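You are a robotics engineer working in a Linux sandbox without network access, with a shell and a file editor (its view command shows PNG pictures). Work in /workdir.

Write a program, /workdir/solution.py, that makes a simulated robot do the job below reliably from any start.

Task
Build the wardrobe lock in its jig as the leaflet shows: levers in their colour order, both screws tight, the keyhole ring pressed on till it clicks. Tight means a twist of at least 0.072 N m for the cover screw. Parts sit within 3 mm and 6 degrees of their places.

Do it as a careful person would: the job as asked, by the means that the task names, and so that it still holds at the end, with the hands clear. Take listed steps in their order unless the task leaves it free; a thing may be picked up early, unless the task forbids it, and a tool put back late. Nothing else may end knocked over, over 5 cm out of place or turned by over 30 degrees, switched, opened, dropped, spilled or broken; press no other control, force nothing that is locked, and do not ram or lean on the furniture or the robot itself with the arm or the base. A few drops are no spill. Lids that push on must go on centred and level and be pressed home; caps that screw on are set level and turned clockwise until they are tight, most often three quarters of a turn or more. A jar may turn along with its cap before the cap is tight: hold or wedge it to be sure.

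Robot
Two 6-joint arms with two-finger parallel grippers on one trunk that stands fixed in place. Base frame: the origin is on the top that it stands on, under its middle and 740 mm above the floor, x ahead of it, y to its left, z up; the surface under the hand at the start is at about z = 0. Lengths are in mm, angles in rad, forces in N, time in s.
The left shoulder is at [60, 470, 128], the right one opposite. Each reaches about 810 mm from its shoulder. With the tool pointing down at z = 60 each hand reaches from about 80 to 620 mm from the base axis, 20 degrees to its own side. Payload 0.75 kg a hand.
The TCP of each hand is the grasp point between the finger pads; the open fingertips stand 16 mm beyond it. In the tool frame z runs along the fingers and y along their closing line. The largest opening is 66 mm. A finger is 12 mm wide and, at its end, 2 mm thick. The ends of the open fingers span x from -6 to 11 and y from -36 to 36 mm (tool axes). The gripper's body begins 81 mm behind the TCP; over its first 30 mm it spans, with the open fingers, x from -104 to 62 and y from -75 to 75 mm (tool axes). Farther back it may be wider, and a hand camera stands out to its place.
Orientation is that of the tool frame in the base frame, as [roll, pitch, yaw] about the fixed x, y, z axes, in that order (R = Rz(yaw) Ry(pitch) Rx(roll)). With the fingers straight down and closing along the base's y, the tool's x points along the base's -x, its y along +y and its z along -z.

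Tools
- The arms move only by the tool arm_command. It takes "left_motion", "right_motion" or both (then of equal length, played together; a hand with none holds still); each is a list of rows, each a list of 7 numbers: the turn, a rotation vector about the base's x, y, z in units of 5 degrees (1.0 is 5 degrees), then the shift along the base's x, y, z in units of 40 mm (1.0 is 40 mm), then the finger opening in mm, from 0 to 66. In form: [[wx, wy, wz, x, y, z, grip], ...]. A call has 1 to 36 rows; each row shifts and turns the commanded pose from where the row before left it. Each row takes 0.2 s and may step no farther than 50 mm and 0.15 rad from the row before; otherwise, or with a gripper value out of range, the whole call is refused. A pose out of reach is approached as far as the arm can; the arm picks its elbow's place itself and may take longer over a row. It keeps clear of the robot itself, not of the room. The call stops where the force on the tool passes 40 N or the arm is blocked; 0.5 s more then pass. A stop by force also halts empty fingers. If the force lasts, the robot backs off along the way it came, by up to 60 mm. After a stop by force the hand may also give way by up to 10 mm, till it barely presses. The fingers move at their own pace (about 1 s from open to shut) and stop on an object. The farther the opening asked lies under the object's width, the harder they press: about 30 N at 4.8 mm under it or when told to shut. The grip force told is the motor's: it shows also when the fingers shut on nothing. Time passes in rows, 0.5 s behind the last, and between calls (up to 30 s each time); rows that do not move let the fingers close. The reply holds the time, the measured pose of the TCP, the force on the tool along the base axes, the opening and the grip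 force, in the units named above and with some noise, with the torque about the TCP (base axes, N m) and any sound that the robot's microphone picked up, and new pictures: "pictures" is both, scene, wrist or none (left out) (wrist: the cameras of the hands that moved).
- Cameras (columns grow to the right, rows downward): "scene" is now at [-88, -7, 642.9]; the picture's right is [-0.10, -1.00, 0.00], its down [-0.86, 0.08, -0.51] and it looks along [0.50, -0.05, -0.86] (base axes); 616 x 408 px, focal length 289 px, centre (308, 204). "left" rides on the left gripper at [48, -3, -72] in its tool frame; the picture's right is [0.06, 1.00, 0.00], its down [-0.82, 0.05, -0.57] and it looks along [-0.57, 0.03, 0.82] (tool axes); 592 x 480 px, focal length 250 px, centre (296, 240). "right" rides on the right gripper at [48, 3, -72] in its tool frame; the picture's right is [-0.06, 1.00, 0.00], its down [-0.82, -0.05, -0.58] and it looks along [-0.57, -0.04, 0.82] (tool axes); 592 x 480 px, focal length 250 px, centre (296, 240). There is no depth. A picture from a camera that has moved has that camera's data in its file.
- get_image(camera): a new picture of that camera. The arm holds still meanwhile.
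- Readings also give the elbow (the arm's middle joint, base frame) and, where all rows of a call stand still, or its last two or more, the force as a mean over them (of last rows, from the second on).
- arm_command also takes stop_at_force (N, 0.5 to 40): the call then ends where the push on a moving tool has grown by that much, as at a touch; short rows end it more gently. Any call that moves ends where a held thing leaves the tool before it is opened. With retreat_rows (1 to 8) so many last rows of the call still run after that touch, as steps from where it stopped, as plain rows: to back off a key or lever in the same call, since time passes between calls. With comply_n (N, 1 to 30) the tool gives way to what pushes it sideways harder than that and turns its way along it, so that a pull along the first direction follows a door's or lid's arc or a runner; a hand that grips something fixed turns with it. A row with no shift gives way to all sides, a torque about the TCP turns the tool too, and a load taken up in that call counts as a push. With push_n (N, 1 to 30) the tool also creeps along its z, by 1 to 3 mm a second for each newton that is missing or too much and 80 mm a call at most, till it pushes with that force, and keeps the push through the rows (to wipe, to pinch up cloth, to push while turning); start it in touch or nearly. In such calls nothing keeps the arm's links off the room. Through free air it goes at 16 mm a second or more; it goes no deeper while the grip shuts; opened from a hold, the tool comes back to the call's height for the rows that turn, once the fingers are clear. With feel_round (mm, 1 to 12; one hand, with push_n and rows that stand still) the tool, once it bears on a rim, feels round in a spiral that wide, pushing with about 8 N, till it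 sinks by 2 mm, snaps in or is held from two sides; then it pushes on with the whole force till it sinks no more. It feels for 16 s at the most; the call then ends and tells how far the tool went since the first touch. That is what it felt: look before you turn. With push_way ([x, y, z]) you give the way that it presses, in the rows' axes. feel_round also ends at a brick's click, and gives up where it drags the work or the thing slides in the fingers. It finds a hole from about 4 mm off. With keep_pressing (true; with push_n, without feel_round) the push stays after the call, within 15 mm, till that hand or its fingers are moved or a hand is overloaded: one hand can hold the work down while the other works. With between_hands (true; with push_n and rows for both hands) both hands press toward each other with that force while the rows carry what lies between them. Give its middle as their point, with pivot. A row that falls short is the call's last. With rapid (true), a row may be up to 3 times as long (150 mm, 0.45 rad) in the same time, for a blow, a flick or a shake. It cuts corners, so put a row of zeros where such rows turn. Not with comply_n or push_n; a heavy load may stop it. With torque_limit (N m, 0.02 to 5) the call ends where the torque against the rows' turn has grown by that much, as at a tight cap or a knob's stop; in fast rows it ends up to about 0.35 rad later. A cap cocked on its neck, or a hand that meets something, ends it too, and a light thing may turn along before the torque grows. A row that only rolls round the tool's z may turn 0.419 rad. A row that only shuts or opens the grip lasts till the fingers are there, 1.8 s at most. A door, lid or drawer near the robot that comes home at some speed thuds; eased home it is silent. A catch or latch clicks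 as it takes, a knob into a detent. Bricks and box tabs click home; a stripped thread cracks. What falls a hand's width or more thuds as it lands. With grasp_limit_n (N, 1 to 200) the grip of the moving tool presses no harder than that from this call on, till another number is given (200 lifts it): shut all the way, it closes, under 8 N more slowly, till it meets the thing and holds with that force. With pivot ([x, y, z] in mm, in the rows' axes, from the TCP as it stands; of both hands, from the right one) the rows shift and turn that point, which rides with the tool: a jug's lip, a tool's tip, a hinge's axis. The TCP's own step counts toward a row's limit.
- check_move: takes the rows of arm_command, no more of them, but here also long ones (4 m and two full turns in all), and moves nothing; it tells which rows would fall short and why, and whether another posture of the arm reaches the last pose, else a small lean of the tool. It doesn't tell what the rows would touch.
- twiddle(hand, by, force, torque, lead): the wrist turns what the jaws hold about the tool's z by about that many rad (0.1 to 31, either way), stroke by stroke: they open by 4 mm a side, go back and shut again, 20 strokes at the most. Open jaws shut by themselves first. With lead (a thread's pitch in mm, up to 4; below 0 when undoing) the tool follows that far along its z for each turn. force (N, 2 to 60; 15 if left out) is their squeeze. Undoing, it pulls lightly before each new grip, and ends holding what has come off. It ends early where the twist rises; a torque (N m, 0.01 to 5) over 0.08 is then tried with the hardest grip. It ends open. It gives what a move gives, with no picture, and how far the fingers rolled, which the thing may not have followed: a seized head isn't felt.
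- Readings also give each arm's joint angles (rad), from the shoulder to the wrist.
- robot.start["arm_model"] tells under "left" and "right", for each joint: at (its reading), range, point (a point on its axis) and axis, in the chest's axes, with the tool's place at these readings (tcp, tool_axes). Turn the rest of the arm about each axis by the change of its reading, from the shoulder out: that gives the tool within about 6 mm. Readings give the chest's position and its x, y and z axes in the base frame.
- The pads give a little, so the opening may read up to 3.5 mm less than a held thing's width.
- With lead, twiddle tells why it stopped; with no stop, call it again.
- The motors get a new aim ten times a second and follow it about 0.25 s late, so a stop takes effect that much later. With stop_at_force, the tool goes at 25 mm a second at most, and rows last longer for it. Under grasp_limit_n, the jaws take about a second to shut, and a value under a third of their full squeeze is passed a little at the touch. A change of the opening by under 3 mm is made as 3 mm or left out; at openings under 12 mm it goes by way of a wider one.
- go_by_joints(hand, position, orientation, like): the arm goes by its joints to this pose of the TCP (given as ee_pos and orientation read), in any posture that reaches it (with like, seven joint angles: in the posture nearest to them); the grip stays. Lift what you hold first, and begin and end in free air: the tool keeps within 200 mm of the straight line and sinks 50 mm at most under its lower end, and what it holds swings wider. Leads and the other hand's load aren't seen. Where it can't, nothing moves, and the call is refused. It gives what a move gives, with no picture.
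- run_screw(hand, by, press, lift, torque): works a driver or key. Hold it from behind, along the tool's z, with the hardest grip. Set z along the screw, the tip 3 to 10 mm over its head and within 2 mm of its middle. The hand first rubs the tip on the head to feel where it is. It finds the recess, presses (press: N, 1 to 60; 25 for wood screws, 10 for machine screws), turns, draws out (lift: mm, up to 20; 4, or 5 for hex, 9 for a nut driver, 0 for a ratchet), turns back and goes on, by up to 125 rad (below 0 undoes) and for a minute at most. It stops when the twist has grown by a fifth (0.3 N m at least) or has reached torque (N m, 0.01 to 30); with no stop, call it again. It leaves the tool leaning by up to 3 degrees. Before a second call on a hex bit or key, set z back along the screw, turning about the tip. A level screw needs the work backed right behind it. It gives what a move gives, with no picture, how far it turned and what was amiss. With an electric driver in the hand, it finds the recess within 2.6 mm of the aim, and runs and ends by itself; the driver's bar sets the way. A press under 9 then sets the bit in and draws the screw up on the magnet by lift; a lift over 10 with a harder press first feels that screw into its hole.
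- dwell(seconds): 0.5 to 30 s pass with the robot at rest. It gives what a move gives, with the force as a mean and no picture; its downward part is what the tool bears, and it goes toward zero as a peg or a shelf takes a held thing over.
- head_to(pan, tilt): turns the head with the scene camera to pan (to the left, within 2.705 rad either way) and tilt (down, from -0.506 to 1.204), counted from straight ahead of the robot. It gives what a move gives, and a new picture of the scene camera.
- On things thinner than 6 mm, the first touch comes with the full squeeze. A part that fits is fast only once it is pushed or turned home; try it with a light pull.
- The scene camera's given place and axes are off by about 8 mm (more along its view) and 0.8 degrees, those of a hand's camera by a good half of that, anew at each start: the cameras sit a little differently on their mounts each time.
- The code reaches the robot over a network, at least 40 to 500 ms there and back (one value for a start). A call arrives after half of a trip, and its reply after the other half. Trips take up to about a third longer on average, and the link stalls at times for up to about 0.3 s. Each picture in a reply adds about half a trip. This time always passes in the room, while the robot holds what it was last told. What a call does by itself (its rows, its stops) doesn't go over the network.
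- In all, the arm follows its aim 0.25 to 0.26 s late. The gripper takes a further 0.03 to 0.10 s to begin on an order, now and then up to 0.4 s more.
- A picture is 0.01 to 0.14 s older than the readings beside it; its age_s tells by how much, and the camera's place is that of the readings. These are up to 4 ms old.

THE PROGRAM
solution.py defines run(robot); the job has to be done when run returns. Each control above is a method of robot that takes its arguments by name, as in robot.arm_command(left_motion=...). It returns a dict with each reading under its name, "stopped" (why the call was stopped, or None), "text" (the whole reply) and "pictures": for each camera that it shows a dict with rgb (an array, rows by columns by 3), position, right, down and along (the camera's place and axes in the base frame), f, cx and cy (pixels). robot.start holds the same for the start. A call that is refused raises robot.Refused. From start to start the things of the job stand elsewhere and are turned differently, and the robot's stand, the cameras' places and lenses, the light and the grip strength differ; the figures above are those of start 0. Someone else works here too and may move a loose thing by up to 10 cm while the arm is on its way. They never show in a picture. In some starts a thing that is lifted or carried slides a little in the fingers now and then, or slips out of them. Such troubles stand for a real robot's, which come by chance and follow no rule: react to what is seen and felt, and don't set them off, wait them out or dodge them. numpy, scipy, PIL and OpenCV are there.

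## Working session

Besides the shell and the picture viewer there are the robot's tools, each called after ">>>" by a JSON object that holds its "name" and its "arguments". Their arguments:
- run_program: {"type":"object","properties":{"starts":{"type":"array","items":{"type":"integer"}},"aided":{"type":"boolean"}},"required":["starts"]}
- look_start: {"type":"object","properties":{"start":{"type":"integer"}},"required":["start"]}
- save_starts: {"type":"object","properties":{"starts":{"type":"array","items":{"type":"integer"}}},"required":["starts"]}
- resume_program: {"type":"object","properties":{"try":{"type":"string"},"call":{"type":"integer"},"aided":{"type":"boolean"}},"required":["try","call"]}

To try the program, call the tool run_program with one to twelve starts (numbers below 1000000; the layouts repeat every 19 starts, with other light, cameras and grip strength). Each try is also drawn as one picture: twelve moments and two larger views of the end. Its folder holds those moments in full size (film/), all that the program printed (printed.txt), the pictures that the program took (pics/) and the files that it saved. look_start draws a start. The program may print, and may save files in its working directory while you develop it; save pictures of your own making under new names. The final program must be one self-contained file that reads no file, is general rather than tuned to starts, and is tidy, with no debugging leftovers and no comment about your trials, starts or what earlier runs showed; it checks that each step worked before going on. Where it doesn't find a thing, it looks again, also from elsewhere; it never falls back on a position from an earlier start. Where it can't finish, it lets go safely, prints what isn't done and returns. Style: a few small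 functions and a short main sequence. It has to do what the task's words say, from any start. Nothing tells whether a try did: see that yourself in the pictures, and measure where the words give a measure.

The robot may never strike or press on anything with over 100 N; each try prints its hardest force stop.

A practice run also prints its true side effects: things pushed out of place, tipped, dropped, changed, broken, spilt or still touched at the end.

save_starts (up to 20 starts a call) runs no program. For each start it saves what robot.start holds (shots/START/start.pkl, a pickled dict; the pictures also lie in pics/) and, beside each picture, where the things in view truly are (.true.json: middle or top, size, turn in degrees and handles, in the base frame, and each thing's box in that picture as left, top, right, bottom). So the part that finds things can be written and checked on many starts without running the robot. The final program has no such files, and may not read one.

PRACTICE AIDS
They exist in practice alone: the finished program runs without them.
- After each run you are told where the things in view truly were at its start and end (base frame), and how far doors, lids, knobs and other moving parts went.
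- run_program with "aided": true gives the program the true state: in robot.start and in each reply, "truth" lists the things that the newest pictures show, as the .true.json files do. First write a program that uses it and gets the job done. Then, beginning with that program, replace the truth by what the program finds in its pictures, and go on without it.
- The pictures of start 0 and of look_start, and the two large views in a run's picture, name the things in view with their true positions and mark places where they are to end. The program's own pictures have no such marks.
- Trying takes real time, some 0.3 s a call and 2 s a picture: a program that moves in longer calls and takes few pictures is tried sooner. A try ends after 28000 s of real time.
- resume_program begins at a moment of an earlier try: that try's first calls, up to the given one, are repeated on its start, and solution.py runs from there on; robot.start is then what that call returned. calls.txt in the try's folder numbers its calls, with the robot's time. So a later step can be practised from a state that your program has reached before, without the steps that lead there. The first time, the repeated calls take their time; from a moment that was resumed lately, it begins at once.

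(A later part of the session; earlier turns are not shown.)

```bash
cd /workdir && cat src/65_plan.py src/70_handle.py
```

```text
# ---------------------------------------------------------------- choosing a grasp

def grasp_pose(part, yaw, pitch):
    """The tool's pose in the part's frame, turned about the part's axis and pitched about the closing line."""
    at = pose(part.grip) @ turn("x", -90 * np.sign(part.grip[1]))
    return at @ turn("z", yaw) @ turn("y", pitch) @ DOWN @ pose((0, 0, part.depth) - TIP)


def grasps(part, T):
    """The ways to grip the part as it lies, each with a cost."""
    if part is DRIVER:
        return [(shift(z=z) @ grasp_pose(part, roll, best + pitch), (roll / 18) ** 2 + (pitch / 18) ** 2)
                for z, best in ((0, 79), (-30, 95)) for roll in (0, -12, 12, -24, 24) for pitch in (-8, 0, 8, 16)]
    if tilt_of(T) > (150 if part.round else 120) and not part.grip[1]:  # to be turned over: aslant, from beyond its end
        ways = [pose(aside) @ grasp_pose(part, yaw, pitch) for aside in [(0, 0, 0), *part.holds]
                for yaw in range(0, 360, 15 if part.round else 180) for pitch in range(132, 229, 6)]
        return [(T, 20 * (T[2, 2] - 0.67 if part.round or T[0, 2] * (apply(T, TIP) - part.shape.points.mean(0))[0] < -5 else 0.4)) for T in ways]
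    if not part.round:
        return [(pose(aside) @ grasp_pose(part, yaw, pitch), (pitch / 25) ** 2 + any(aside) + 1.5 * (yaw > 0) * ("lever" in part.name))
                for aside in [(0, 0, 0), *part.holds] for yaw in (0, 180) for pitch in (0, -8, 8, -16, 16, -24, 24, -32, 32)]
    if tilt_of(T) < 30:
        return [(grasp_pose(part, yaw, pitch), (pitch / 25) ** 2) for yaw in range(0, 360, 15) for pitch in (0, -10, 10, -20, 20, -30, 30)]
    up = np.degrees(np.arctan2(T[2, 1], T[2, 0]))
    return [(grasp_pose(part, up + roll + 180 * (side < 0), side * pitch), (roll / 20) ** 2 + min(4, ((pitch - 42) / 15) ** 2) + 0.8 * (side < 0))
            for roll in (0, -12, 12, -24, 24) for side in (1, -1) for pitch in range(30, 91, 5)]


def depth_in(solids, points):
    """How far the deepest of the points lies under the top of the table or of the solids."""
    return max(0, -points[:, 2].min(), *(shape.depth(apply(inv(T), points)) for shape, T in solids))


def clash(tool, part, solids, play):
    """How much higher the tool has to stay for the fingers, opened by play, to clear the solids."""
    return depth_in(solids, apply(tool, np.vstack([finger_points(part.width + more) for more in (0.5, play)])))


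def seats(bench, part):
    return [bench.jig @ part.seat @ turn("z", yaw) for yaw in (range(0, 360, 15) if part.round else [0])]


def placing(bench, arm, part, grasp):
    """The cheapest way to seat the part that is held so: cost and the tool's pose."""
    best, usual = (np.inf, None), norm(apply(grasp, TIP) - part.grip) < part.depth + 7 and not part.grip[1]
    if part is DRIVER:
        return 0 if usual and arm is bench.arms[0] else np.inf, None
    for seat in seats(bench, part) if usual else ():
        tool = seat @ grasp
        cost = bench.strain(arm, tool, 32 + part.entry)
        if cost < best[0]:
            cost += 0.3 * clash(tool, part, bench.solids(), RELEASE)
            best = min(best, (cost, tool), key=lambda pair: pair[0])
    return best


def plans(bench, part, T, failed=(), relay=RELAY):
    """The ways to take the part from T to its seat, cheapest first: cost, arm, kind of grip and grasp."""
    found, known = [], {}
    for arm, kind in product(bench.arms, kinds(part, T)):
        for grasp, cost in grasps(kind, T):
            if not np.isfinite(cost := cost + bench.strain(arm, T @ grasp, 55)):
                continue
            key = arm, kind, round(grasp[2, 0], 2) if kind.round else grasp.tobytes()
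            if key not in known:
                known[key] = min(relay, placing(bench, arm, kind, grasp)[0])
            cost += known[key] + sum(2 * np.exp(-norm(to_twist(inv(other) @ T @ grasp) / spread(30, 30, 15, 15)) ** 2) for other in failed)
            for aside in (0, -2.7, 2.7):  # off centre, if a finger needs the room
                short = np.mean([clash(T @ grasp @ shift(x, aside), kind, bench.obstacles(), APPROACH) for x in (-2, 2)])
                found.append((cost + 0.5 * abs(aside) + 0.4 * short + (short / 3.3) ** 2, arm, kind, grasp @ shift(y=aside)))
                if short < 3:
                    break
    return sorted(found, key=lambda plan: plan[0])


def handiest(bench, part, T):
    """The arm that is best placed to take the part."""
    ways = plans(bench, part, T)
    return ways[0][1] if ways else min(bench.arms, key=lambda arm: norm(arm.chain.shoulder - T[:3, 3]))


# ---------------------------------------------------------------- taking and seating a part

def holding(arm, part):
    return -np.clip(0.2 * part.width, 1.3, 4) < arm.width - part.width < np.clip(0.18 * part.width, 1.3, 3.5)


def take(bench, arm, part, T, grasp):
    """Pick the part up. False if that failed and the hand is empty and clear, None if the part is not there."""
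    arm.opening = part.opening
    bench.go(arm, backed(T @ grasp, 26))
    view = arm.look()
    fit = locate([view], part.shape, [T], 12, spread(4, 1, 1, 3), bench.solids())
    note(' hover', fit.score, fit.count, (fit.T - T)[:3, 3])  #D
    if fit.score < part.plain - 0.1:
        return None
    tool = fit.T @ grasp
    if arm.settle(backed(tool, 18), tolerance=0.9) and (left := arm.lower(tool, 2)) < part.depth + 0.5 + 4 * abs(tool[2, 0]):
        arm.rest_on_friction()
        arm.grip(part.width - SQUEEZE)
        note(' grip', left, arm.width, (inv(tool) @ arm.tool)[:3, 3])  #D
        if holding(arm, part):
            held = inv(arm.tool) @ fit.T
            arm.held = shift(y=-apply(held, part.grip)[1]) @ held
            if part is DRIVER and not bench.driver_home and placing(bench, arm, part, grasp)[0] == 0:
                bench.driver_home = fit.T, arm.held
            if not (arm.lift(40) and holding(arm, part)):
                raise Slipped(arm, fit.T)
            return True
        arm.grip(part.opening)
    else: note(' blocked', (inv(tool) @ arm.tool)[:3, 3])  #D
    arm.lift(40)
    return False


def bare_spots(bench):
    """Places in the middle of the table, those that look the most like bare wood first."""
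    clutter = np.ones(TABLE.shape[:2], "f4")
    for view in bench.views:
        pixels = view.project(TABLE)
        seen = open_table(bench) & (view.sample(view.free, pixels) > 0) & (norm(TABLE - view.eye, axis=2) < 450)
        clutter[seen] = np.minimum(clutter, norm(view.sample(view.contrast, pixels), axis=2))[seen]
    for _, _, (low, _, high, _) in TRAYS.slabs:
        at = apply(inv(bench.jig), TABLE)[..., :2]
        clutter[((at > low) & (at < high)).all(2)] = 1
    clutter = cv2.dilate(cv2.blur(clutter, (3, 3)), np.ones((31, 31))) + (norm(TABLE - (260, 0, 0), axis=2) / 900) ** 2
    return TABLE[::20, ::20].reshape(-1, 3)[clutter[::20, ::20].ravel().argsort()]


def let_go(arm, opening):
    arm.held = None
    arm.rest_on_friction()
    arm.grip(opening)
    arm.lift(45)


def layings(part, held):
    """The ways to lay the held part on the table, each with a cost.

    A part may be let go aslant, to fall over the rest of the way. The last resort is to leave it as it hangs.
    """
    ways = [(part.rests[0], 0)] * (part.shape is not SCREW) + [(DOWN @ held, 80)]
    for tilt, cost in [(tilt_of(part.rests[0]) or 90, 0), (102, 35), (125, 42)] * part.round:
        ways.append((min((turn("y", tilt) @ turn("z", spin) for spin in range(0, 360, 10)), key=lambda R: (R @ inv(held))[2, 2]), cost))
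    for axis, tilt in [("x", 45), ("x", 52), ("y", 55), ("y", 65), ("y", 73), ("y", 80), ("y", 86), ("y", 180)] * (part.thickness > 0 and not part.round):
        ways += [(turn(axis, sign * tilt), 0.3 * (tilt % 180)) for sign in (1, -1)]
    return [(pose(-apply(R, part.middle) * (1, 1, 0)) @ resting(part, R), cost) for R, cost in ways]


def set_down(bench, arm, part, source=None):
    """Lay the held part where it can be taken in a better way, the driver close to its source. Returns its new pose."""
    def cost(choice):
        place, extra = choice
        strain = bench.strain(arm, place @ inv(arm.held), 55)
        strain += depth_in(bench.obstacles(), apply(place, part.shape.points))
        return strain + (extra or min((plan[0] for plan in (plans(bench, part, place, relay=25) if strain < 5 else ())), default=30))
    choices = [(pose(spot) @ turn("z", yaw) @ lying, extra) for spot in bare_spots(bench)[:4]
               for lying, extra in layings(part, arm.held) for yaw in range(0, 360, 45)]
    if part is DRIVER and not bench.driver_home:
        choices = [(shift(x, y) @ source, 0) for x, y in arc(0, 0, 33)]
    place, extra = min(choices, key=cost)
    note(' relay', cost((place, extra)), place[:3, 3], tilt_of(place))  #D
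    bench.go(arm, backed(place @ inv(arm.held), 25))
    arm.lower(place @ inv(arm.held), 4)
    let_go(arm, arm.width + APPROACH + 20 * (extra > 0))
    return place


def drag(bench, part, T):
    """Draw a part that cannot be gripped where it lies into the open, under the shut fingers. Returns its new pose."""
    def cost(step):
        rubs = [depth_in(bench.obstacles(), apply(T, part.shape.points) + k * step) for k in (0.2, 0.4, 0.7, 1)]
        return sum(rubs) + min((way[0] for way in plans(bench, part, pose(step) @ T)), default=30) + norm(step) / 30
    step = min((apply(turn("z", yaw), (far, 0, 0)) for far in (20, 45) for yaw in range(0, 360, 30)), key=cost)
    tools = [pose(apply(T, part.middle)) @ turn("z", yaw) @ turn("y", pitch) @ DOWN @ pose(-TIP) for yaw in range(0, 360, 30) for pitch in (0, 20)]
    arm, tool = min(((arm, tool) for arm in bench.arms for tool in tools), key=lambda way: bench.strain(*way)
                    + bench.strain(way[0], pose(step) @ way[1]) + depth_in(bench.obstacles(), apply(way[1], finger_points(0))))
    arm.opening = 0
    if np.isfinite(bench.strain(arm, tool)) and bench.go(arm, raised(tool, 25)) and arm.settle(raised(tool, 20), tolerance=1):
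        left = arm.lower(raised(tool, -3), 12)
        arm.send(arm.rows(arm.joints(pose(step) @ arm.tool_at(arm.aim)), 10))
        note(' dragged', left, step, (arm.tool - tool)[:3, 3])  #D
    arm.lift(45)
    return pose(step) @ T


def fetch(bench, part, last=None):
    """Pick the part up in a way that suits its use. Returns the arm."""
    failed, doubted, mistaken, relay = [], [], [], RELAY
    for _ in range(20):
        last = find(bench, part, last, mistaken)
        if not (ways := plans(bench, part, last, failed, relay)):
            mistaken.append(last)
            continue
        cost, arm, kind, grasp = next((way for way in ways if way[1].admits(last @ way[3], way[2].opening)), ways[0])
        note(' plan', arm.hand, cost, np.degrees(np.arctan2(grasp[2, 0], -grasp[2, 2])), apply(grasp, TIP), kind.width)  #D
        if not (taken := take(bench, arm, kind, last, grasp)):
            failed.append(last @ grasp)
            if taken is None:
                (mistaken if any(norm(apply(last - T, part.middle)) < 5 for T in doubted) else doubted).append(last)
            elif len(failed) % 3 == 0:
                mistaken += [last] * (len(failed) % 6 == 0)  # what will not be moved is not the part
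                last = drag(bench, part, last)
        elif placing(bench, arm, kind, inv(arm.held))[0] < relay + 2:
            return arm
        else:
            last, relay = set_down(bench, arm, part, last), relay + RELAY
    raise Unfinished(f"the {part.name} could not be picked up")


def sight_lock(bench, view, hand=()):
    """The poses of the jig and of the lock's frame in the view, the latter by the case and the cover if they are there."""
    fits = [locate([view], JIG, [bench.jig], span, spread(2, 1, 0.5, 1), bench.solids()[1:] + list(hand), keep=1) for span in (0, 5)]
    jig = lock = max(fits, key=lambda fit: fit.merit - 0.015 * norm((fit.T - bench.jig)[:3, 3])).T
    for part, T in bench.built.items():
        if part.shape in (CASE, COVER):
            others = [solid for solid in bench.solids(jig) if solid[0] is not part.shape] + list(hand)
            T = fit_edges([view], part.shape, jig @ T, spread(0.4, 0.2, 0.15, 0.3), others, (2, 1.5, 1, 1, 0.7, 0.7)).T
            lock = T @ inv(part.seat)
    return jig, lock


def sight_held(arm, view, part):
    """Correct the part's pose in the fingers, where it may have slid or swivelled."""
    if not holding(arm, part):
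        raise Slipped(arm, arm.tool @ arm.held)
    T, about = arm.tool @ arm.held, arm.tool @ pose(apply(arm.held, part.grip))
    swivel = 0.1 if part.shape in (SCREW, SLEEVE) else 1  # these are seen end on, which tells nothing of their lean and depth
    sigma = [1.5, 0.7, 0.8, *rad([1.5, 1.5, 3]) * swivel]

    def merit(fit):
        slide = to_twist(inv(about) @ fit.T @ inv(T) @ about) / [3, 0.7, 3, *rad([2, 15 * swivel, 4])]
        return fit.merit - 0.04 * norm(slide)
    fits = [fit_edges([view], part.shape, T, sigma, reaches=(reach, 2, 1.5, 1, 1, 0.7, 0.7), about=about) for reach in (2, 4)]
    if max(fits, key=merit).score < part.plain + 0.12:
        slid = [about @ shift(x, 0, z * swivel) @ turn("y", a * swivel) @ inv(about) @ T
                for x in (-3, 0, 3) for z in (-3, 0, 3) for a in range(-24, 25, 6)]
        fits += [fit_edges([view], part.shape, guess, sigma, reaches=(2, 1.5, 1, 1, 0.7, 0.7), about=about)
                 for guess in search_edges(view, part.shape, slid, lattice(1.2, 0.6), keep=5)]
    fit = max(fits, key=merit)
    note(' held', fit.score, fit.count, tw(inv(about) @ fit.T @ inv(T) @ about), true(part))  #D
    arm.held = inv(arm.tool) @ fit.T


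def line_up(bench, arm, part, seat):
    """Bring the held part just over its seat. Returns the tool's pose at the seat, or None if that failed."""
    for attempt in range(5):
        view = arm.look()
        sight_held(arm, view, part)
        goal = sight_lock(bench, view, [(part.shape, arm.tool @ arm.held)])[1] @ seat @ inv(arm.held)
        keys = apply(arm.held, part.keys)
        miss = apply(arm.tool, keys) - apply(goal, keys)
        note(' miss', miss.ravel())  #D
        if attempt and norm(miss[:, :2], axis=1).max() < part.play * (1.3 + 0.4 * attempt):
            return goal
        if not np.isfinite(bench.strain(arm, goal)):
            return None
        arm.settle(raised(goal, part.entry + 9), keys, tolerance=part.play)
    return None


def slide_on(bench, arm, part, seat):
    """Lower the held part onto its pins, as far as the fingers have room. True once it is on."""
    for aside in (0, -0.7, 0.7, -1.3, 1.3):
        if (goal := line_up(bench, arm, part, shift(y=aside) @ seat)) is None:
            break
        short = clash(goal, part, bench.solids(), RELEASE)
        left = arm.lower(raised(goal, short), part.entry - short, search=True)
        note(' lower', short, left, (apply(arm.tool @ arm.held, part.keys) - apply(goal @ arm.held, part.keys))[:, :2].ravel())  #D
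        if left < (8 if part.shape is BOLT else min(3, 0.3 * part.entry)):
            return True
        arm.lift(20)
    return False


def draw_across(arm, level, hole, way):
    """Draw the held screw's tip to and fro over the cover, on which it stands at the tool's height level.

    It falls in two steps: through the cover, which it may drag along, then into the case. Returns how many it fell.
    """
    tip, depth = arm.held[:3, 3], 0
    for sweep in range(8):
        before, depth = depth, level - arm.bear(2.5, tip)
        note('  part way', (apply(arm.tool, tip) - hole) @ np.array([unit(arm.tool[:3, 2] * (1, 1, 0)), way]).T, depth)  #D
        if depth > np.clip(before + 1.3, 3.3, 4.2):
            return 2
        if sweep > (6 if depth > 1.2 else 2):
            return int(depth > 1.2)
        along = (apply(arm.tool, tip) - hole) @ way
        arm.scrape(-(along + np.copysign(1.2 if depth > 1.2 else 2, along)) * way, tip)


def feel_in(bench, arm, screw, seat):
    """Seek the screw's hole on tracks along the closing line, the way in which it cannot swivel. True once it is in.

    A tip that bears on the cover creeps away from the wrist, so the tracks begin on the wrist's side of the hole.
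    """
    if (goal := line_up(bench, arm, screw, seat)) is None:
        return False
    way, levels = unit(goal[:3, 1] * (1, 1, 0)), []
    ahead = np.cross(way, (0, 0, np.copysign(1, -goal[2, 0])))
    for track in (-2.4, -1, -3.8, 0.3, -1.7, -5):
        start = pose(track * ahead - 2.6 * way) @ goal
        arm.settle(raised(start, screw.entry + 7), [arm.held[:3, 3]], tolerance=0.5, rise=20)
        levels.append(max(arm.touch(goal[2, 3] - 1), goal[2, 3] + 3.5))
        note('  touch', track, arm.tool[2, 3] - goal[2, 3])  #D
        if (steps := draw_across(arm, np.median(levels), (goal @ arm.held)[:3, 3], way)) == 2:
            return True
        arm.lift(12)
        if steps:
            break
    return False


def put(bench, arm, part):
    """Carry the held part to its seat and set it in. False if it would not go in."""
    tool = placing(bench, arm, part, inv(arm.held))[1]
    seat = part.seat @ turn("z", yaw_of(inv(bench.jig) @ tool @ arm.held) * part.round)
    bench.go(arm, raised(tool, part.entry + 14))
    return (feel_in if part.shape is SCREW else slide_on)(bench, arm, part, seat)


def sight_seat(bench, view, part, seat):
    """The part's pose in the jig's frame if the view shows it on the seat, else None."""
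    jig, lock = sight_lock(bench, view)
    seat, solids = lock @ seat, bench.solids(jig)
    fit = locate([view], part.shape, [seat], 1, spread(0.7, 2, 2, 3), solids, np.arange(0, part.entry + 2, 1.5))
    keys = [part.middle] if part.round else part.keys
    off = norm(np.cross(apply(fit.T - seat, keys), unit(apply(seat, keys) - view.eye)), axis=1).max()
    askew = max(tilt_of(inv(seat) @ fit.T), abs(yaw_of(inv(seat) @ fit.T)) * (not part.round))
    sure = judge([view], part, fit).belief if "lever" in part.name else fit.score + 0.1 * part.round
    hollow = part.shape is COVER and shows_through(view, COVER, fit.T, solids)
    note('seated', sure, 'off', off, 'askew', askew, hollow, true(part))  #D
    return inv(jig) @ fit.T if sure > 0.55 and off < part.leeway and askew < 5.5 and not hollow else None


def sight_screw(bench, views, screw, seat):
    """The seat if two or more views together show the screw's head there, else None."""
    views = [copy(view) for view in views]
    for view in views:
        view.camera = bench.jig @ inv(sight_lock(bench, view)[1]) @ view.camera

    def off(fit):
        return norm(apply(inv(bench.jig) @ fit.T - seat, screw.grip))
    fit = max((locate(views, SCREW, [bench.jig @ seat], span, spread(1, 2, 2, 3), bench.solids(), 1.5 * np.arange(-span, span + 1), keep=5)
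               for span in (1, 4)), key=lambda fit: fit.score - 0.015 * off(fit))
    note('seated', len(views), fit.score, [off(fit)], true(screw))  #D
    return seat if len(views) > 1 and fit.score > 0.41 and off(fit) < screw.leeway else None


def seated(bench, arm, part, seat=None):
    """Look at the lock from aslant, in doubt from more sides. If the part is in place, note it as built."""
    seat, small, views = part.seat if seat is None else seat, part.shape is SCREW, []
    middle = apply(bench.jig, apply(seat, part.middle) if small else (0, 0, 15))
    choices = [(cost, T, unit(apply(T, arm.mount[:3, 3]) - middle)) for cost, T in bench.viewpoints(arm, middle, 140 if small else 165)]
    costs = np.array([cost + 12 * abs(ray[2] - 0.88) + 0.2 * norm(arm.joints(T) - arm.aim) + 2 * abs(T[:3, 1] @ bench.jig[:3, 1])
                      for cost, T, ray in choices])
    bench.built.pop(part, None)
    for _ in range(2 + small):
        _, T, way = choices[costs.argmin()]
        views.insert(0, bench.view_from(arm, T))
        place = sight_screw(bench, views, part, seat) if small else sight_seat(bench, views[0], part, seat)
        if place is not None:
            bench.built[part], bench.lock_views = place if part.shape in (CASE, COVER) else seat, views[:1]
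            return True
        costs += [4 * ray @ way for _, _, ray in choices]
    return False


def install(bench, part, last=None):
    """Put the part in its place and see that it sits there."""
    for _ in range(9):
        try:
            arm = fetch(bench, part, last)
            if not put(bench, arm, part):
                last = set_down(bench, arm, part)
                for cover in [other for other in bench.built if other.shape is COVER and part.shape is SCREW]:
                    secure(bench, cover, square)
                continue
            last = arm.tool @ arm.held
        except Slipped as slip:
            arm, last = slip.args
        let_go(arm, part.width + RELEASE)
        if norm((last - bench.jig @ part.seat)[:2, 3]) < 15 and seated(bench, arm, part):
            checkpoint(bench, part.name)  #D
            return
    raise Unfinished(f"the {part.name} could not be seated")
```

```bash
cd /workdir && cat src/80_driver.py src/85_fasten.py src/90_main.py
```

```text
# ---------------------------------------------------------------- the screwdriver

def pitch_of(held):
    """The angle between the held driver and the tool's axis."""
    return np.degrees(np.arctan2(held[0, 2], -held[2, 2]))


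def stance(aside, lean, pitch):
    """The tool's pose about the driver's tip, from the driver's lean to the side and backward and the grasp's pitch."""
    return turn("x", aside) @ turn("y", -lean) @ grasp_pose(DRIVER, 0, pitch)


def swing(bench, arm, corner, start, end):
    """Set the driver's tip in the corner and go from one stance to another, so that the driver swivels between the loosened pads."""
    poses = [corner @ stance(*angles) for angles in np.linspace(start, end, 9)]
    behind = pose(-10 * corner[:3, 0]) @ poses[0]
    bench.go(arm, raised(behind, 30))
    arm.settle(behind, tolerance=2)
    arm.send(sum((arm.rows(arm.joints(T), 4) for T in poses), []), grasp_limit_n=12)
    note('  swung', tw(inv(poses[-1]) @ arm.tool), arm.width)  #D
    arm.send(arm.rest(5), grasp_limit_n=200)


def sight_driver(arm):
    """Correct the driver's pose in the fingers."""
    about, T = arm.tool @ pose(apply(arm.held, DRIVER.grip)), arm.tool @ arm.held
    if not holding(arm, DRIVER):
        raise Slipped(arm, T)
    view = arm.look()
    for swivels in (range(-8, 9, 2), range(-120, 121, 3)):
        slid = [about @ shift(x, 0, z) @ turn("y", a) @ turn("x", b) @ inv(about) @ T
                for x in (-6, -3, 0, 3) for z in (-4, 0, 4) for a in swivels for b in (-2, 0, 2)]
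        fit = locate([view], SCREWDRIVER, slid, 1.5, spread(1.5, 1.5, 3, 3), keep=6)
        if fit.score > DRIVER.plain:
            break
    arm.held = inv(arm.tool) @ fit.T
    note(' driver', fit.score, fit.count, arm.held[:3, 3], apply(arm.held, DRIVER.grip))  #D


def stand_driver(bench, arm):
    """Stand the held driver up along the tool's axis, against the case's wall."""
    pitch = pitch_of(arm.held)
    swing(bench, arm, bench.jig @ DRIVER.seat, (0, np.clip(pitch - 38, 10, 57), pitch), (0, 0, -5))
    arm.send(arm.rows(arm.joints(pose(12 * bench.jig[:3, 0]) @ raised(arm.tool, 4)), 2))
    arm.held = shift(-3, 0, -2) @ inv(grasp_pose(DRIVER, 0, 0))
    arm.lift(45)
    sight_driver(arm)


def return_driver(bench, arm):
    """Lay the driver down where it was at first. Returns its pose."""
    home, first = bench.driver_home
    aside, pitch = np.degrees(np.arcsin((home @ inv(first))[2, 1])), pitch_of(arm.held)
    corner = shift(*home[:2, 3], 3) @ turn("z", np.degrees(np.arctan2(-home[1, 2], -home[0, 2])))

    def ease(start):
        return min(45, bench.room(arm, arm.above(corner @ stance(*start), 62))) - abs(start[0] - aside) / 10
    start = max(((a, max(20, pitch - 20), pitch) for a in range(-24, 25, 12)), key=ease)
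    swing(bench, arm, corner, start, (aside, 85, pitch_of(first)))
    let_go(arm, DRIVER.opening)
    return home


# ---------------------------------------------------------------- turning and pressing

TRAVEL = 5.0  # of a screw, from where its thread takes until it is down
WOUND = -2.75  # the last joint's angle, counted clockwise, at which a stroke begins
FIRM = 0.18  # N m at the wrist: what the screws need, the wrist's own friction and a margin


def over(arm, tip, point, roll):
    """The tool's pose with the tip on the point, the wrist as straight above it as the arm allows, and the last joint at roll."""
    wrist = shift(z=-arm.chain.hand)
    reach = apply(inv(wrist), tip)
    across = np.cross(unit((point - arm.chain.shoulder) * (1, 1, 0)), (0, 0, 1))
    for lean in range(9):
        T = pose(point) @ turn(across, lean) @ DOWN @ shift(z=-norm(reach)) @ inv(wrist)
        if within_reach(arm.above(T, 12)):
            break
    T = arm.tool_at(np.r_[arm.joints(T)[:5], roll * arm.chain.sense])
    return T @ wrist @ from_twist(np.r_[0, 0, 0, np.cross(unit(reach), (0, 0, 1))]) @ inv(wrist)


def hover(bench, tip, place, opening, roll):
    """Bring the handier arm's open fingers over a place in the lock. Returns the arm and its tool's pose there."""
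    point = apply(bench.jig, place)
    arm = min(bench.arms, key=lambda arm: bench.strain(arm, over(arm, tip, point, roll)) + norm(arm.chain.shoulder - point) / 100)
    arm.opening = opening
    bench.go(arm, raised(over(arm, tip, point, roll), 30))
    return arm, over(arm, tip, apply(sight_lock(bench, arm.look())[1], place), roll)


def square(bench, cover):
    """Line the cover up with the case by closing the fingers across both, at the end that its pins leave loose.

    False if it is not in place then.
    """
    grasp = [shift(-33, 0, RIM) @ turn("z", yaw) @ turn("y", pitch) @ DOWN @ pose((0, 0, 3) - TIP)
             for pitch in (0, -10, 10, -20, 20) for yaw in (0, 180)]
    arm, grasp = min(((arm, T) for arm in bench.arms for T in grasp), key=lambda way: bench.strain(way[0], bench.jig @ way[1]) + 9 * way[1][2, 0] ** 2)
    arm.opening = OPEN
    bench.go(arm, raised(bench.jig @ grasp, 30))
    T = bench.solids(sight_lock(bench, arm.look())[0])[1][1] @ grasp
    arm.settle(raised(T, 14))
    left = arm.lower(T, 3)
    arm.rest_on_friction()
    arm.grip(0)
    note(' square', left, arm.width, tw(inv(T) @ arm.tool))  #D
    let_go(arm, OPEN)
    return seated(bench, arm, cover)


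def run_down(bench, screw):
    """Turn the screw down with the fingers until it bears on the cover. False if it is not in its hole then."""
    pinch, pinched = np.array([0.5, 0, 16]), 0
    arm, T = hover(bench, pinch, (*screw.seat[:2, 3], RIM + 3), 18, WOUND)
    for _ in range(2):
        arm.restate()
        arm.settle(raised(T, 14), [pinch], tolerance=0.8)
        arm.lower(T, 2)
        arm.rest_on_friction()
        for opening, end in [(0, -WOUND), (18, WOUND)] * 4:
            arm.grip(opening)
            pinched += holding(arm, screw)
            arm.roll(end - arm.aim[5] * arm.chain.sense, rapid=True)
            if not opening: note('  spun', arm.width, apply(arm.tool, pinch) - apply(T, pinch), np.degrees(arm.read[5]), arm.twist)  #D
        arm.lift(20)
    bench.built[screw] = shift(z=-TRAVEL) @ screw.seat
    return pinched > 6 or seated(bench, arm, screw, bench.built[screw])


def aim_driver(bench, arm, screw, scatter):
    """Bring the driver's tip just over the screw. Returns the tool's pose on the screw.

    The tip creeps outward as it bears, so it is aimed a little toward the shoulder, and at random by scatter.
    """
    inward = unit(apply(inv(bench.jig @ screw.seat), arm.chain.shoulder)[:2])
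    place = apply(screw.seat, (*bench.dice.normal(0.7 * inward, scatter), 12 - TRAVEL))
    T = over(arm, arm.held[:3, 3], apply(bench.jig, place), WOUND)
    arm.restate()
    for height, tolerance in ((18, 2), (10, 0.6), (10, 0.6)):
        arm.settle(arm.tool_at(arm.above(T, height)), [arm.held[:3, 3]], tolerance)
        sight_driver(arm)
        head = apply(sight_lock(bench, arm.view(), [(SCREWDRIVER, arm.tool @ arm.held)])[1], place)
        T = over(arm, arm.held[:3, 3], head, WOUND)
        landing = arm.tool_at(arm.above(arm.tool, (T - arm.tool)[2, 3])) @ arm.held
        note(' tip', landing[:3, 3] - head)  #D
        if tolerance < 1 and norm(landing[:3, 3] - head) < 1.1:
            break
    return T


def stroke(arm, tip, T):
    """Bear on the screw with the driver's tip and turn step by step. True once the screw is tight."""
    arm.lower(T)
    start = apply(arm.tool, tip)
    for _ in range(13):
        before = arm.twist
        arm.roll(0.2, tip)
        note('  rolled', apply(arm.tool, tip) - apply(T, tip), arm.twist)  #D
        if (before + arm.twist) / 2 > FIRM:
            return True
        if norm((apply(arm.tool, tip) - start)[:2]) > 6:
            break
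    return False


def draw_out(arm, tip):
    """Take all load off the driver's tip, so that it does not stick in the screw, and lift it."""
    arm.send(arm.rows(arm.read))
    arm.roll(-0.06, tip)
    for height in (5, 25):
        arm.send(arm.rows(arm.read))
        arm.lift(height)


def drive(bench, arm, loose):
    """Tighten the loose screws with the held driver, striking each off the list once it is tight."""
    for attempt in range(14):
        if not loose:
            return
        if abs(pitch_of(arm.held)) > 5.5:
            stand_driver(bench, arm)
            continue
        T = aim_driver(bench, arm, loose[0], 0.1 * attempt)
        loose[:] = loose[1:] + loose[:1] * (not stroke(arm, arm.held[:3, 3], T))
        draw_out(arm, arm.held[:3, 3])
        arm.look(); note(' stroke', len(loose), screws())  #D


def tighten(bench, cover):
    """Tighten the cover's screws with the driver and see the driver back in its place. False if the lock is not in its jig then."""
    loose, last = [part for part in bench.built if part.shape is SCREW], None
    for _ in range(6):
        try:
            arm = fetch(bench, DRIVER, last)
            drive(bench, arm, loose)
            home = return_driver(bench, arm)
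            last = find(bench, DRIVER, home)
            if not seated(bench, arm, cover):
                return False
            if not loose and norm(apply(last - home, (0, 0, 100))) < 16 and last[:3, 2] @ home[:3, 2] > 0.95:
                return True
        except Slipped as slip:
            arm, last = slip.args
            let_go(arm, OPEN)
    raise Unfinished(f"the {loose[0].name} is not tight" if loose else "the screwdriver is not back in its place")


def press_home(bench, ring):
    """Press on the ring's top with the fingertips until it clicks. False if it is not in place then."""
    for force in (20, 30, 30, 30):
        arm, T = hover(bench, TIP, apply(ring.seat, (0, 0, 8)), 13.5, 0)
        arm.settle(raised(T, 14), tolerance=0.7)
        arm.lower(raised(T, 1))
        arm.send(arm.rest(20), push_n=force, push_way=[0, 0, -1])
        note('  pressed', force, tw(inv(T) @ arm.tool), arm.reply[arm.hand + '_contact_force'], arm.width)  #D
        arm.aim = arm.read
        arm.lift(45)
        if not seated(bench, arm, ring):
            return False
        if any(arm.clicked for arm in bench.arms):
            return True
    raise Unfinished("the keyhole ring did not click")


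# ---------------------------------------------------------------- the job

def secure(bench, part, work):
    """Do the work that fixes a seated part, and seat the part anew if that unseats it."""
    for _ in range(3):
        if work(bench, part):
            checkpoint(bench, part.name + ' secured')  #D
            return
        install(bench, part, bench.jig @ part.seat)
    raise Unfinished(f"the {part.name} does not stay in place")


def build(bench, parts):
    *works, cover, first, second, ring = parts
    bench.clear()
    calibrate(bench)
    survey(bench)
    checkpoint(bench, 'survey')  #D
    for part in (*works, cover):
        install(bench, part)
    survey(bench)
    for screw in (first, second):
        secure(bench, cover, square)
        install(bench, screw)
    for screw in (first, second):
        secure(bench, screw, run_down)
    secure(bench, cover, tighten)
    checkpoint(bench, 'tight')  #D
    for arm in bench.arms:
        arm.clicked = False
    install(bench, ring)
    secure(bench, ring, press_home)


def run(robot):
    bench, parts = Bench(robot), list_parts()
    LOG['bench'] = bench  #D
    try:
        build(bench, parts)
        print("Done: the lock is built, both screws are tight and the keyhole ring has clicked.")
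    except (Unfinished, robot.Refused) as problem:
        missing = [part.name for part in parts if part not in bench.built]
        print(f"Not done: {problem}. Parts that are not in the lock: {', '.join(missing) or 'none'}.")
        for arm in bench.arms:
            if arm.held is not None:
                arm.held = None
                arm.lower(shift(z=TIP[2] + 3))
                let_go(arm, arm.width + APPROACH)
    bench.clear()
```

```bash
cd /workdir && cat src/27_catalog.py src/60_find.py
```

```text
@dataclass(eq=False)
class Part:
    """What the program knows of a part. Points are in the part's own frame."""
    name: str
    shape: Shape
    seat: np.ndarray  # its pose in the lock
    entry: float  # how far above its seat it first meets the lock
    keys: list  # the points that have to be lined up
    grip: tuple  # the point between the pads
    depth: float  # how far the fingertips reach past that point
    width: float
    paint: tuple  # its tint against that of wood
    patch: list  # points that show the paint
    size: tuple  # the length and breadth of the painted patch
    levels: tuple  # heights at which it may rest
    rests: tuple = (np.eye(4),)  # the ways it may lie
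    leans: tuple = ()  # further tilts that it may have
    holds: tuple = ()  # other places to grip it, from grip, that serve to move it out of a corner
    thickness: float = 0  # its width when it is gripped by its faces
    round: bool = False
    play: float = 0.5  # how well it has to be lined up
    leeway: float = 1.6  # how far from its seat it may seem to sit
    plain: float = 0.58  # the least belief in a fit that shows the part plainly
    fallen: bool = False

    @property
    def middle(self):
        return np.mean(self.patch, 0)

    @property
    def opening(self):
        """How wide the fingers open to take it."""
        return min(OPEN, self.width + APPROACH)


STEEL, BRASS = (-0.35, -0.07, 0.25), (0.33, 0.35, 0.3)
LEVERS = [("red", 16, (0.35, -0.75, -0.17)), ("white", 13, (-0.34, -0.08, 0.55)), ("blue", 18, (-0.87, -0.19, -0.05)),
          ("purple", 14, (-0.54, -0.76, -0.05)), ("green", 17, (-0.39, 0.58, -0.15)), ("black", 15, (-0.34, -0.13, -0.4))]
PROPPED = [turn("x", a) @ turn("y", b) for a in (-7, 0, 7) for b in (-7, 0, 7)]


def dots(xs, ys, z):
    return [(x, y, z) for x in xs for y in ys]


def list_parts():
    """The parts in the leaflet's order."""
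    rolled = [turn("x", a) for a in (-45, -33, -20, 0, 20, 33, 45)]
    parts = [
        Part("case", CASE, np.eye(4), 9.7, dots((-25, 25), [0], 0), (0, 0, 15), 6, 58,
             STEEL, dots(range(-30, 31, 15), (-9, 0, 14), FLOOR), (104, 58), (0, 10), leans=PROPPED,
             holds=dots((-25, 25), [0], 0), thickness=RIM, play=0.8),
        Part("bolt", BOLT, shift(-11, 10, FLOOR), 26, [(-41, 0, 0), (15, 0, 0)], (-50, 0, 11), 4, 19.6,
             STEEL, dots((-15, 10, 22, 32), (-2, 6), 3) + dots((-48, -36), (-5, 5), 17), (110, 20), (0, 12, 22),
             leans=PROPPED, holds=[(16, 0, 0), (36, 0, -8), (75, 0, -8)], thickness=17),
        Part("key barrel", BARREL, shift(*KEY, FLOOR), 14.5, [(0, 0, 0)], (0, 0, 22), 4.5, 12,
             BRASS, loop(arc(0, 0, 4.2), 28), (12, 12), (0, 10), thickness=28, round=True, plain=0.52),
        Part("guide sleeve", SLEEVE, shift(*GUIDE, FLOOR), 14.5, [(0, 0, 0)], (0, 0, 13.5), 3.5, 10.7,
             (-0.26, -0.07, -0.5), loop(arc(0, 0, 4), 17), (11, 11), (0, 10), thickness=17, round=True)]
    for i, (colour, belly, paint) in enumerate(LEVERS):
        z = FLOOR + 3 + LEAF * i
        parts.append(Part(colour + " lever", lever_shape(belly), shift(*PIVOT, z), 29 - z, [(0, 0, 0)], (-5, 0, 1.2), 3, 19,
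                          paint, dots([-51], (-6, 0, 6), 2) + dots((-44, -36, -28), (-8, 8.3), 2), (34, 24), (0, 12, 22),
                          leans=rolled, holds=[(-44, 0, 0)], thickness=LEAF))
    parts.append(Part("cover", COVER, shift(z=RIM), 10, [(*KEY, 0), (*PIVOT, 0)], (0, 0, 1), 4, 58,
                      STEEL, dots((-40, -20, 0, 20, 42), (-5, 3, 20), 2), (104, 58), (0, 12, 22),
                      leans=PROPPED, holds=dots((-25, 25, -44, 44), [0], 0), thickness=2))
    for side, boss in zip(("first", "second"), BOSSES):
        parts.append(Part(side + " screw", SCREW, shift(*boss, RIM - 2.7), 4.7, [(0, 0, 0)], (0, 0, 11.5), 2.5, 8.6,
                          (-0.27, -0.03, 0.1), [(0, 0, z) for z in (3, 5, 7, 10, 11, 12)], (14, 7), (0, 10),
                          rests=[shift(z=1.9) @ turn("y", 75)], thickness=14, round=True, leeway=2.6, plain=0.51))
    parts.append(Part("keyhole ring", RING, shift(*KEY, RIM + 2), 8, [(0, 0, 0)], (0, 0, 4.5), 3, 22,
                      BRASS, loop(arc(0, 0, 8), 8), (22, 22), (0, 10), thickness=8, round=True, leeway=2.3, plain=0.52))
    return parts


def resting(part, R):
    """The pose of the part turned by R with its lowest point on the table."""
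    return shift(z=-apply(R, part.shape.points)[:, 2].min()) @ R


def tumbled(part, on_jig):
    """The part as it may lie after a fall."""
    if part is DRIVER:
        turns = [turn("y", a) for a in (-95, -87, -80)]
    elif part.round:
        turns = [turn("y", a) for a in {RING: (0, 30, 90, 180), SCREW: (0, 40, 64, 77, 180), SLEEVE: (0, 30, 60, 90),
                                        BARREL: (0, 30, 60, 90, 120)}[part.shape]]
    else:
        turns = [turn("x", a) for a in (0, -22, 22, 180, 160, 200)] + [turn("y", a) for a in (-15, 15)]
        turns += [turn("x", a) for a in (-90, -55, 55, 90) if part.width < 30]
    return replace(part, rests=[resting(part, R) for R in turns], levels=(2, 13, 24, 35) if on_jig else (0, 13), leans=PROPPED, fallen=True)


def kinds(part, T):
    """The part with its usual grip and, if it lies on its side, with a grip from face to face at its upper edge."""
    if not part.thickness or abs(T[2, 1]) < 0.74:
        return [part]
    return [part, replace(part, width=part.thickness, round=False, holds=dots((-3, 3), [0], 0) if part.round else part.holds[:1],
                          grip=(part.grip[0], np.sign(T[2, 1]) * (part.width / 2 - 4), part.thickness / 2))]


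DRIVER = Part("screwdriver", SCREWDRIVER, shift(53, 12, 13) @ turn("z", 180), 0, [(0, 0, 0)], (0, 0, 165), 8, 31.3,
              (-0.39, -0.04, -0.2), dots([13], (-6, 0, 6), 135) + dots([14], (-6, 0, 6), 176), (62, 32), (0,),
              rests=[shift(z=6) @ turn("y", -87)], plain=0.43)


# ---------------------------------------------------------------- finding the parts

TABLE = np.stack(np.meshgrid(np.arange(-100, 620, 2), np.arange(-600, 420, 2), [0]), -1)[:, :, 0]


def painted_spots(view, part, allowed):
    """Allowed places that show a patch of the part's paint and size, the best first: score, place and yaw.

    The patch has to lie amid bare wood or, if the part has fallen, to be new.
    """
    spots = TABLE + (0, 0, np.mean(part.levels) + apply(part.rests[0], part.middle)[2])
    pixels = view.project(spots)
    like = view.likeness(part.paint, spots).astype("f4")
    known = view.sample(view.free, pixels, cv2.INTER_NEAREST) * allowed
    other = np.where(known, (norm(view.sample(view.contrast, pixels)[..., :2], axis=2) / 0.25).clip(0, 1), 0.3)
    if part.fallen:
        like, other = (like + 0.1) * view.sample(cv2.erode(view.fresh, np.ones((3, 3))), pixels), 0 * other
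    line = np.arange(-(part.size[0] // 4) - 7, part.size[0] // 4 + 8) * 2
    cells, scores = np.stack(np.meshgrid(line, line, [0]), -1)[:, :, 0], []
    for yaw in range(0, 180, 10 if part.size[0] > 50 else 30):
        outside = norm((np.abs(apply(turn("z", -yaw), cells))[..., :2] + 3 - np.array(part.size) / 2).clip(0), axis=2) - 3
        patch, band = outside < 0, (outside > 4) & (outside < 10)
        scores.append(cv2.filter2D(like, -1, patch / patch.sum()) * (1 - 0.8 * cv2.filter2D(other.astype("f4"), -1, band / band.sum())) ** 2)
    score = np.max(scores, 0)
    if part.shape is SCREW and not part.fallen:
        score = 0.4 * score + view.sample(view.specks, pixels)
    score = score * allowed * np.minimum(1, 330 / norm(spots - view.eye, axis=2)) ** 2
    peaks = (score > 0.005) & (score == cv2.dilate(score, np.ones((9, 9))))
    return sorted(zip(score[peaks], spots[peaks], np.argmax(scores, 0)[peaks] * 180 / len(scores)), key=lambda spot: -spot[0])


def shows_through(view, shape, T, solids):
    """Whether the view plainly shows edges of the solids that the shape would hide at T."""
    found = [np.zeros(20)]
    for other, place in solids:
        points, tangents = visible_edges(view, other, place, solids)
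        hidden = shape.hides(apply(inv(T) @ place, points), apply(inv(T), view.eye))
        if hidden.any():
            offset, strength, _ = edge_terms(view, points[hidden], tangents[hidden], place, 1)
            found.append(strength * np.exp(-0.5 * offset ** 2))
    return np.concatenate(found).mean() > 0.45


def judge(views, part, fit, solids=()):
    """Add to a fit how sure it is to be the part, from its edges and its paint. The open case has the cover's outline."""
    patch, fit.belief = apply(fit.T, part.patch), 0.0
    if part.shape is COVER and any(shows_through(view, COVER, fit.T, solids) for view in views):
        return fit
    for view in views:
        if (shown := view.sees(patch)).sum() > 2:
            paint = view.likeness(part.paint, patch[None])[0, shown].mean()
            tint = np.median(view.sample(view.contrast, view.project(patch[None]))[0, shown], 0)
            nearest = min(LEVERS, key=lambda lever: norm((tint - lever[2]) * (1, 1, 0.6)))[0]
            if "lever" not in part.name or nearest in part.name:
                fit.belief = max(fit.belief, fit.score * min(1, paint / 0.35, fit.count / 40) ** 0.5 * np.mean(shown) ** 0.2)
    return fit


def recognise(views, part, spot, yaw, solids=()):
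    """The part's best fit with its paint about the spot and its length about the yaw, either way round."""
    sigma = spread(3, 2, 1, 8) if part.round and not part.fallen else spread(4, 4, 3, 3)
    large, fits = part.size[0] > 50, []
    span = 40 if large and part.fallen else 4 + 0.2 * part.size[0] + 8 * part.fallen
    for rest in part.rests:
        middle = apply(rest, part.middle)
        yaws = [0] if part.round and abs(rest[2, 2]) > 0.999 else np.arange(0, 360, 15 if part.round else 5)
        yaws = [a for a in yaws if not large or abs((a - yaw + 90) % 180 - 90) < 23 + 15 * part.fallen]
        for level in part.levels:
            place = pose(views[0].on_plane(views[0].project(spot), level + middle[2]))
            guesses = [place @ turn("z", a) @ pose(-middle) @ rest for a in yaws]
            fits.append(locate(views, part.shape, guesses, span, sigma, keep=3 - part.fallen))

    def leant(fit):
        about = pose(part.middle)
        while part.leans:
            other = locate(views, part.shape, [fit.T @ about @ lean @ inv(about) for lean in part.leans], 5, sigma, (), (-4, 0, 4), 4)
            if other.merit < fit.merit + 0.01:
                break
            fit = other
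        if part.fallen:
            fit = fit_edges(views, part.shape, fit.T, sigma, solids, (1.5, 1, 0.7), fit.T @ about)
        return judge(views, part, fit, solids)
    return max(map(leant, sorted(fits, key=lambda fit: -fit.merit)[:1 + 4 * part.fallen]), key=lambda fit: fit.belief * fit.merit)


def candidates(part, views, allowed):
    """Fits of the part at the likeliest places in the views, the most convincing first."""
    spots = sorted(((*spot, view) for view in views for spot in painted_spots(view, part, allowed)), key=lambda s: -s[0])
    doubtful = []
    for score, spot, yaw, view in spots[:30]:
        fit = recognise([view], part, spot, yaw)
        if fit.belief > part.plain + 0.18:
            yield fit
        else:
            doubtful.append((fit.belief ** 3 * score, fit))
    yield from (fit for _, fit in sorted(doubtful, key=lambda pair: -pair[0]))


def look_at(bench, arm, spot):
    """Two close views of the spot, from above and then from aside."""
    choices, views = list(bench.viewpoints(arm, spot, 150)), []

    def cost(choice):
        ray = unit(apply(choice[1], arm.mount[:3, 3]) - spot)
        apart = min([norm(ray - unit(view.eye - spot)) for view in views] + [0.55])
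        return choice[0] - 4 * apart + 0.1 * norm(arm.joints(choice[1]) - arm.aim)
    while choices and len(views) < 2:
        views.append(bench.view_from(arm, min(choices, key=cost)[1]))
    return views


def inspect(bench, views, part, spot, allowed):
    """The part's best fit about the spot."""
    best = judge([], part, Fit(pose(spot)))
    near = allowed & (norm((TABLE - spot)[..., :2], axis=2) < (25 if part.fallen else 45))
    spots = painted_spots(views[0], part, near)[:3 - part.fallen] if views else []
    for score, place, yaw in spots:
        if score > 0.5 * spots[0][0] and best.belief < part.plain + 0.18 * (not part.fallen):
            best = max(best, recognise(views, part, place, yaw, bench.solids()), key=lambda fit: fit.belief)
    note('inspect', part.name, part.fallen, best.belief, 'tilt', tilt_of(best.T), err(part, best.T), true(part) * part.fallen)  #D
    return best


def open_table(bench, bar=(91, 53)):
    """The cells of the table where loose things may lie, bar those that are so near the jig's middle."""
    barred = (np.abs(apply(inv(bench.jig), TABLE))[..., :2] < bar).all(2)
    on_stand = norm((TABLE - bench.arms[0].chain.shoulder)[..., :2], axis=2) < 110
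    return bench.before_leaflets(TABLE) & (norm(TABLE, axis=2) > 55) & ~barred & ~on_stand


def search_after(bench, part, last):
    """Fits of a part that has left the hand: where it last was, then wherever something has changed nearby."""
    def fallen(place):
        return tumbled(part, (np.abs(apply(inv(bench.jig), place))[:2] < (105, 70)).all())
    spot = np.minimum(apply(last, part.middle), (1e4, 1e4, 25))
    views = look_at(bench, handiest(bench, part, last), spot)
    if views:
        fit = locate(views, part.shape, [last], 10, spread(4, 4, 5, 5), bench.solids(), (0, -5))
        rolled = [recognise(views, fallen(spot), spot, 0, bench.solids())] if part.shape is SCREW else []
        fit = max([judge(views, part, fit, bench.solids()), *rolled], key=lambda fit: fit.belief)
        note('refit', part.name, fit.belief, 'tilt', tilt_of(fit.T), err(part, fit.T), true(part))  #D
        yield fit
        yield inspect(bench, views, part, spot, open_table(bench))
    nearby, around = norm((TABLE - spot)[..., :2], axis=2) < 140, lattice(60, 20) + spot * (1, 1, 0)
    earlier = sorted(bench.views, key=lambda view: -view.sees(around).mean() / norm(view.eye - spot))[:3]
    for before in bench.lock_views + earlier if norm(spot - bench.jig[:3, 3]) < 110 else earlier + bench.lock_views:
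        allowed = nearby & open_table(bench, (72, 38) if bench.built and before in earlier else (0, 0))
        view = bench.view_again(before)
        for score, place, _ in painted_spots(view, fallen(spot), allowed)[:2]:
            note('  change', score, place)  #D
            if score > 0.12:
                if norm((place - spot)[:2]) > 25:
                    spot, views = place, look_at(bench, handiest(bench, part, pose(place)), place)
                fit = inspect(bench, [*views, view] if before in earlier else [view, *views], fallen(place), place, allowed)
                if view.sample(view.fresh, view.project(apply(fit.T, [part.patch]))).mean() > 0.3:
                    yield fit


def search(bench, part, last):
    """Fits of the part: where it last was or where the survey shows it, then, ever less demanding, where new surveys do."""
    if last is not None:
        best = judge([], part, Fit(last))
        for fit in search_after(bench, part, last):
            yield fit
            best = max(best, fit, key=lambda fit: fit.belief)
        best.belief += 0.08
        yield best
    for attempt in range(last is not None, 4):
        allowed, tried = open_table(bench, (60, 38)) if attempt else open_table(bench), []
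        for guess in candidates(part, survey(bench, 330 - 30 * attempt) if attempt else bench.views, allowed):
            spot = apply(guess.T, part.middle)
            if all(norm(spot - other) > 25 for other in tried):
                tried.append(spot)
                views = look_at(bench, handiest(bench, part, guess.T), spot)
                for kind in [part] + [tumbled(part, False)] * (attempt > 1):
                    fit = inspect(bench, views, kind, spot, allowed)
                    fit.belief += 0.03 * attempt * (kind is part)
                    yield fit
            if len(tried) > attempt + 1:
                break


def find(bench, part, last=None, mistaken=()):
    """The pose of a loose part, other than the mistaken ones. A round part that lies on its side has its y up."""
    ruled_out = [*mistaken, *(T for shape, T in bench.solids() if shape is part.shape)]
    ruled_out += [bench.jig @ shift(x, y, -3) for x, y, _, _ in JIG.lathes if part.shape is SCREW]  # the jig's pins look alike
    for fit in search(bench, part, last):
        if fit.belief > part.plain and all(norm(apply(fit.T - T, part.middle)) > 5 for T in ruled_out):
            return fit.T @ turn("z", np.degrees(np.arctan2(-fit.T[2, 0], fit.T[2, 1])) * (part.round and 30 < tilt_of(fit.T) < 150))
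    raise Unfinished(f"the {part.name} was not found")
```

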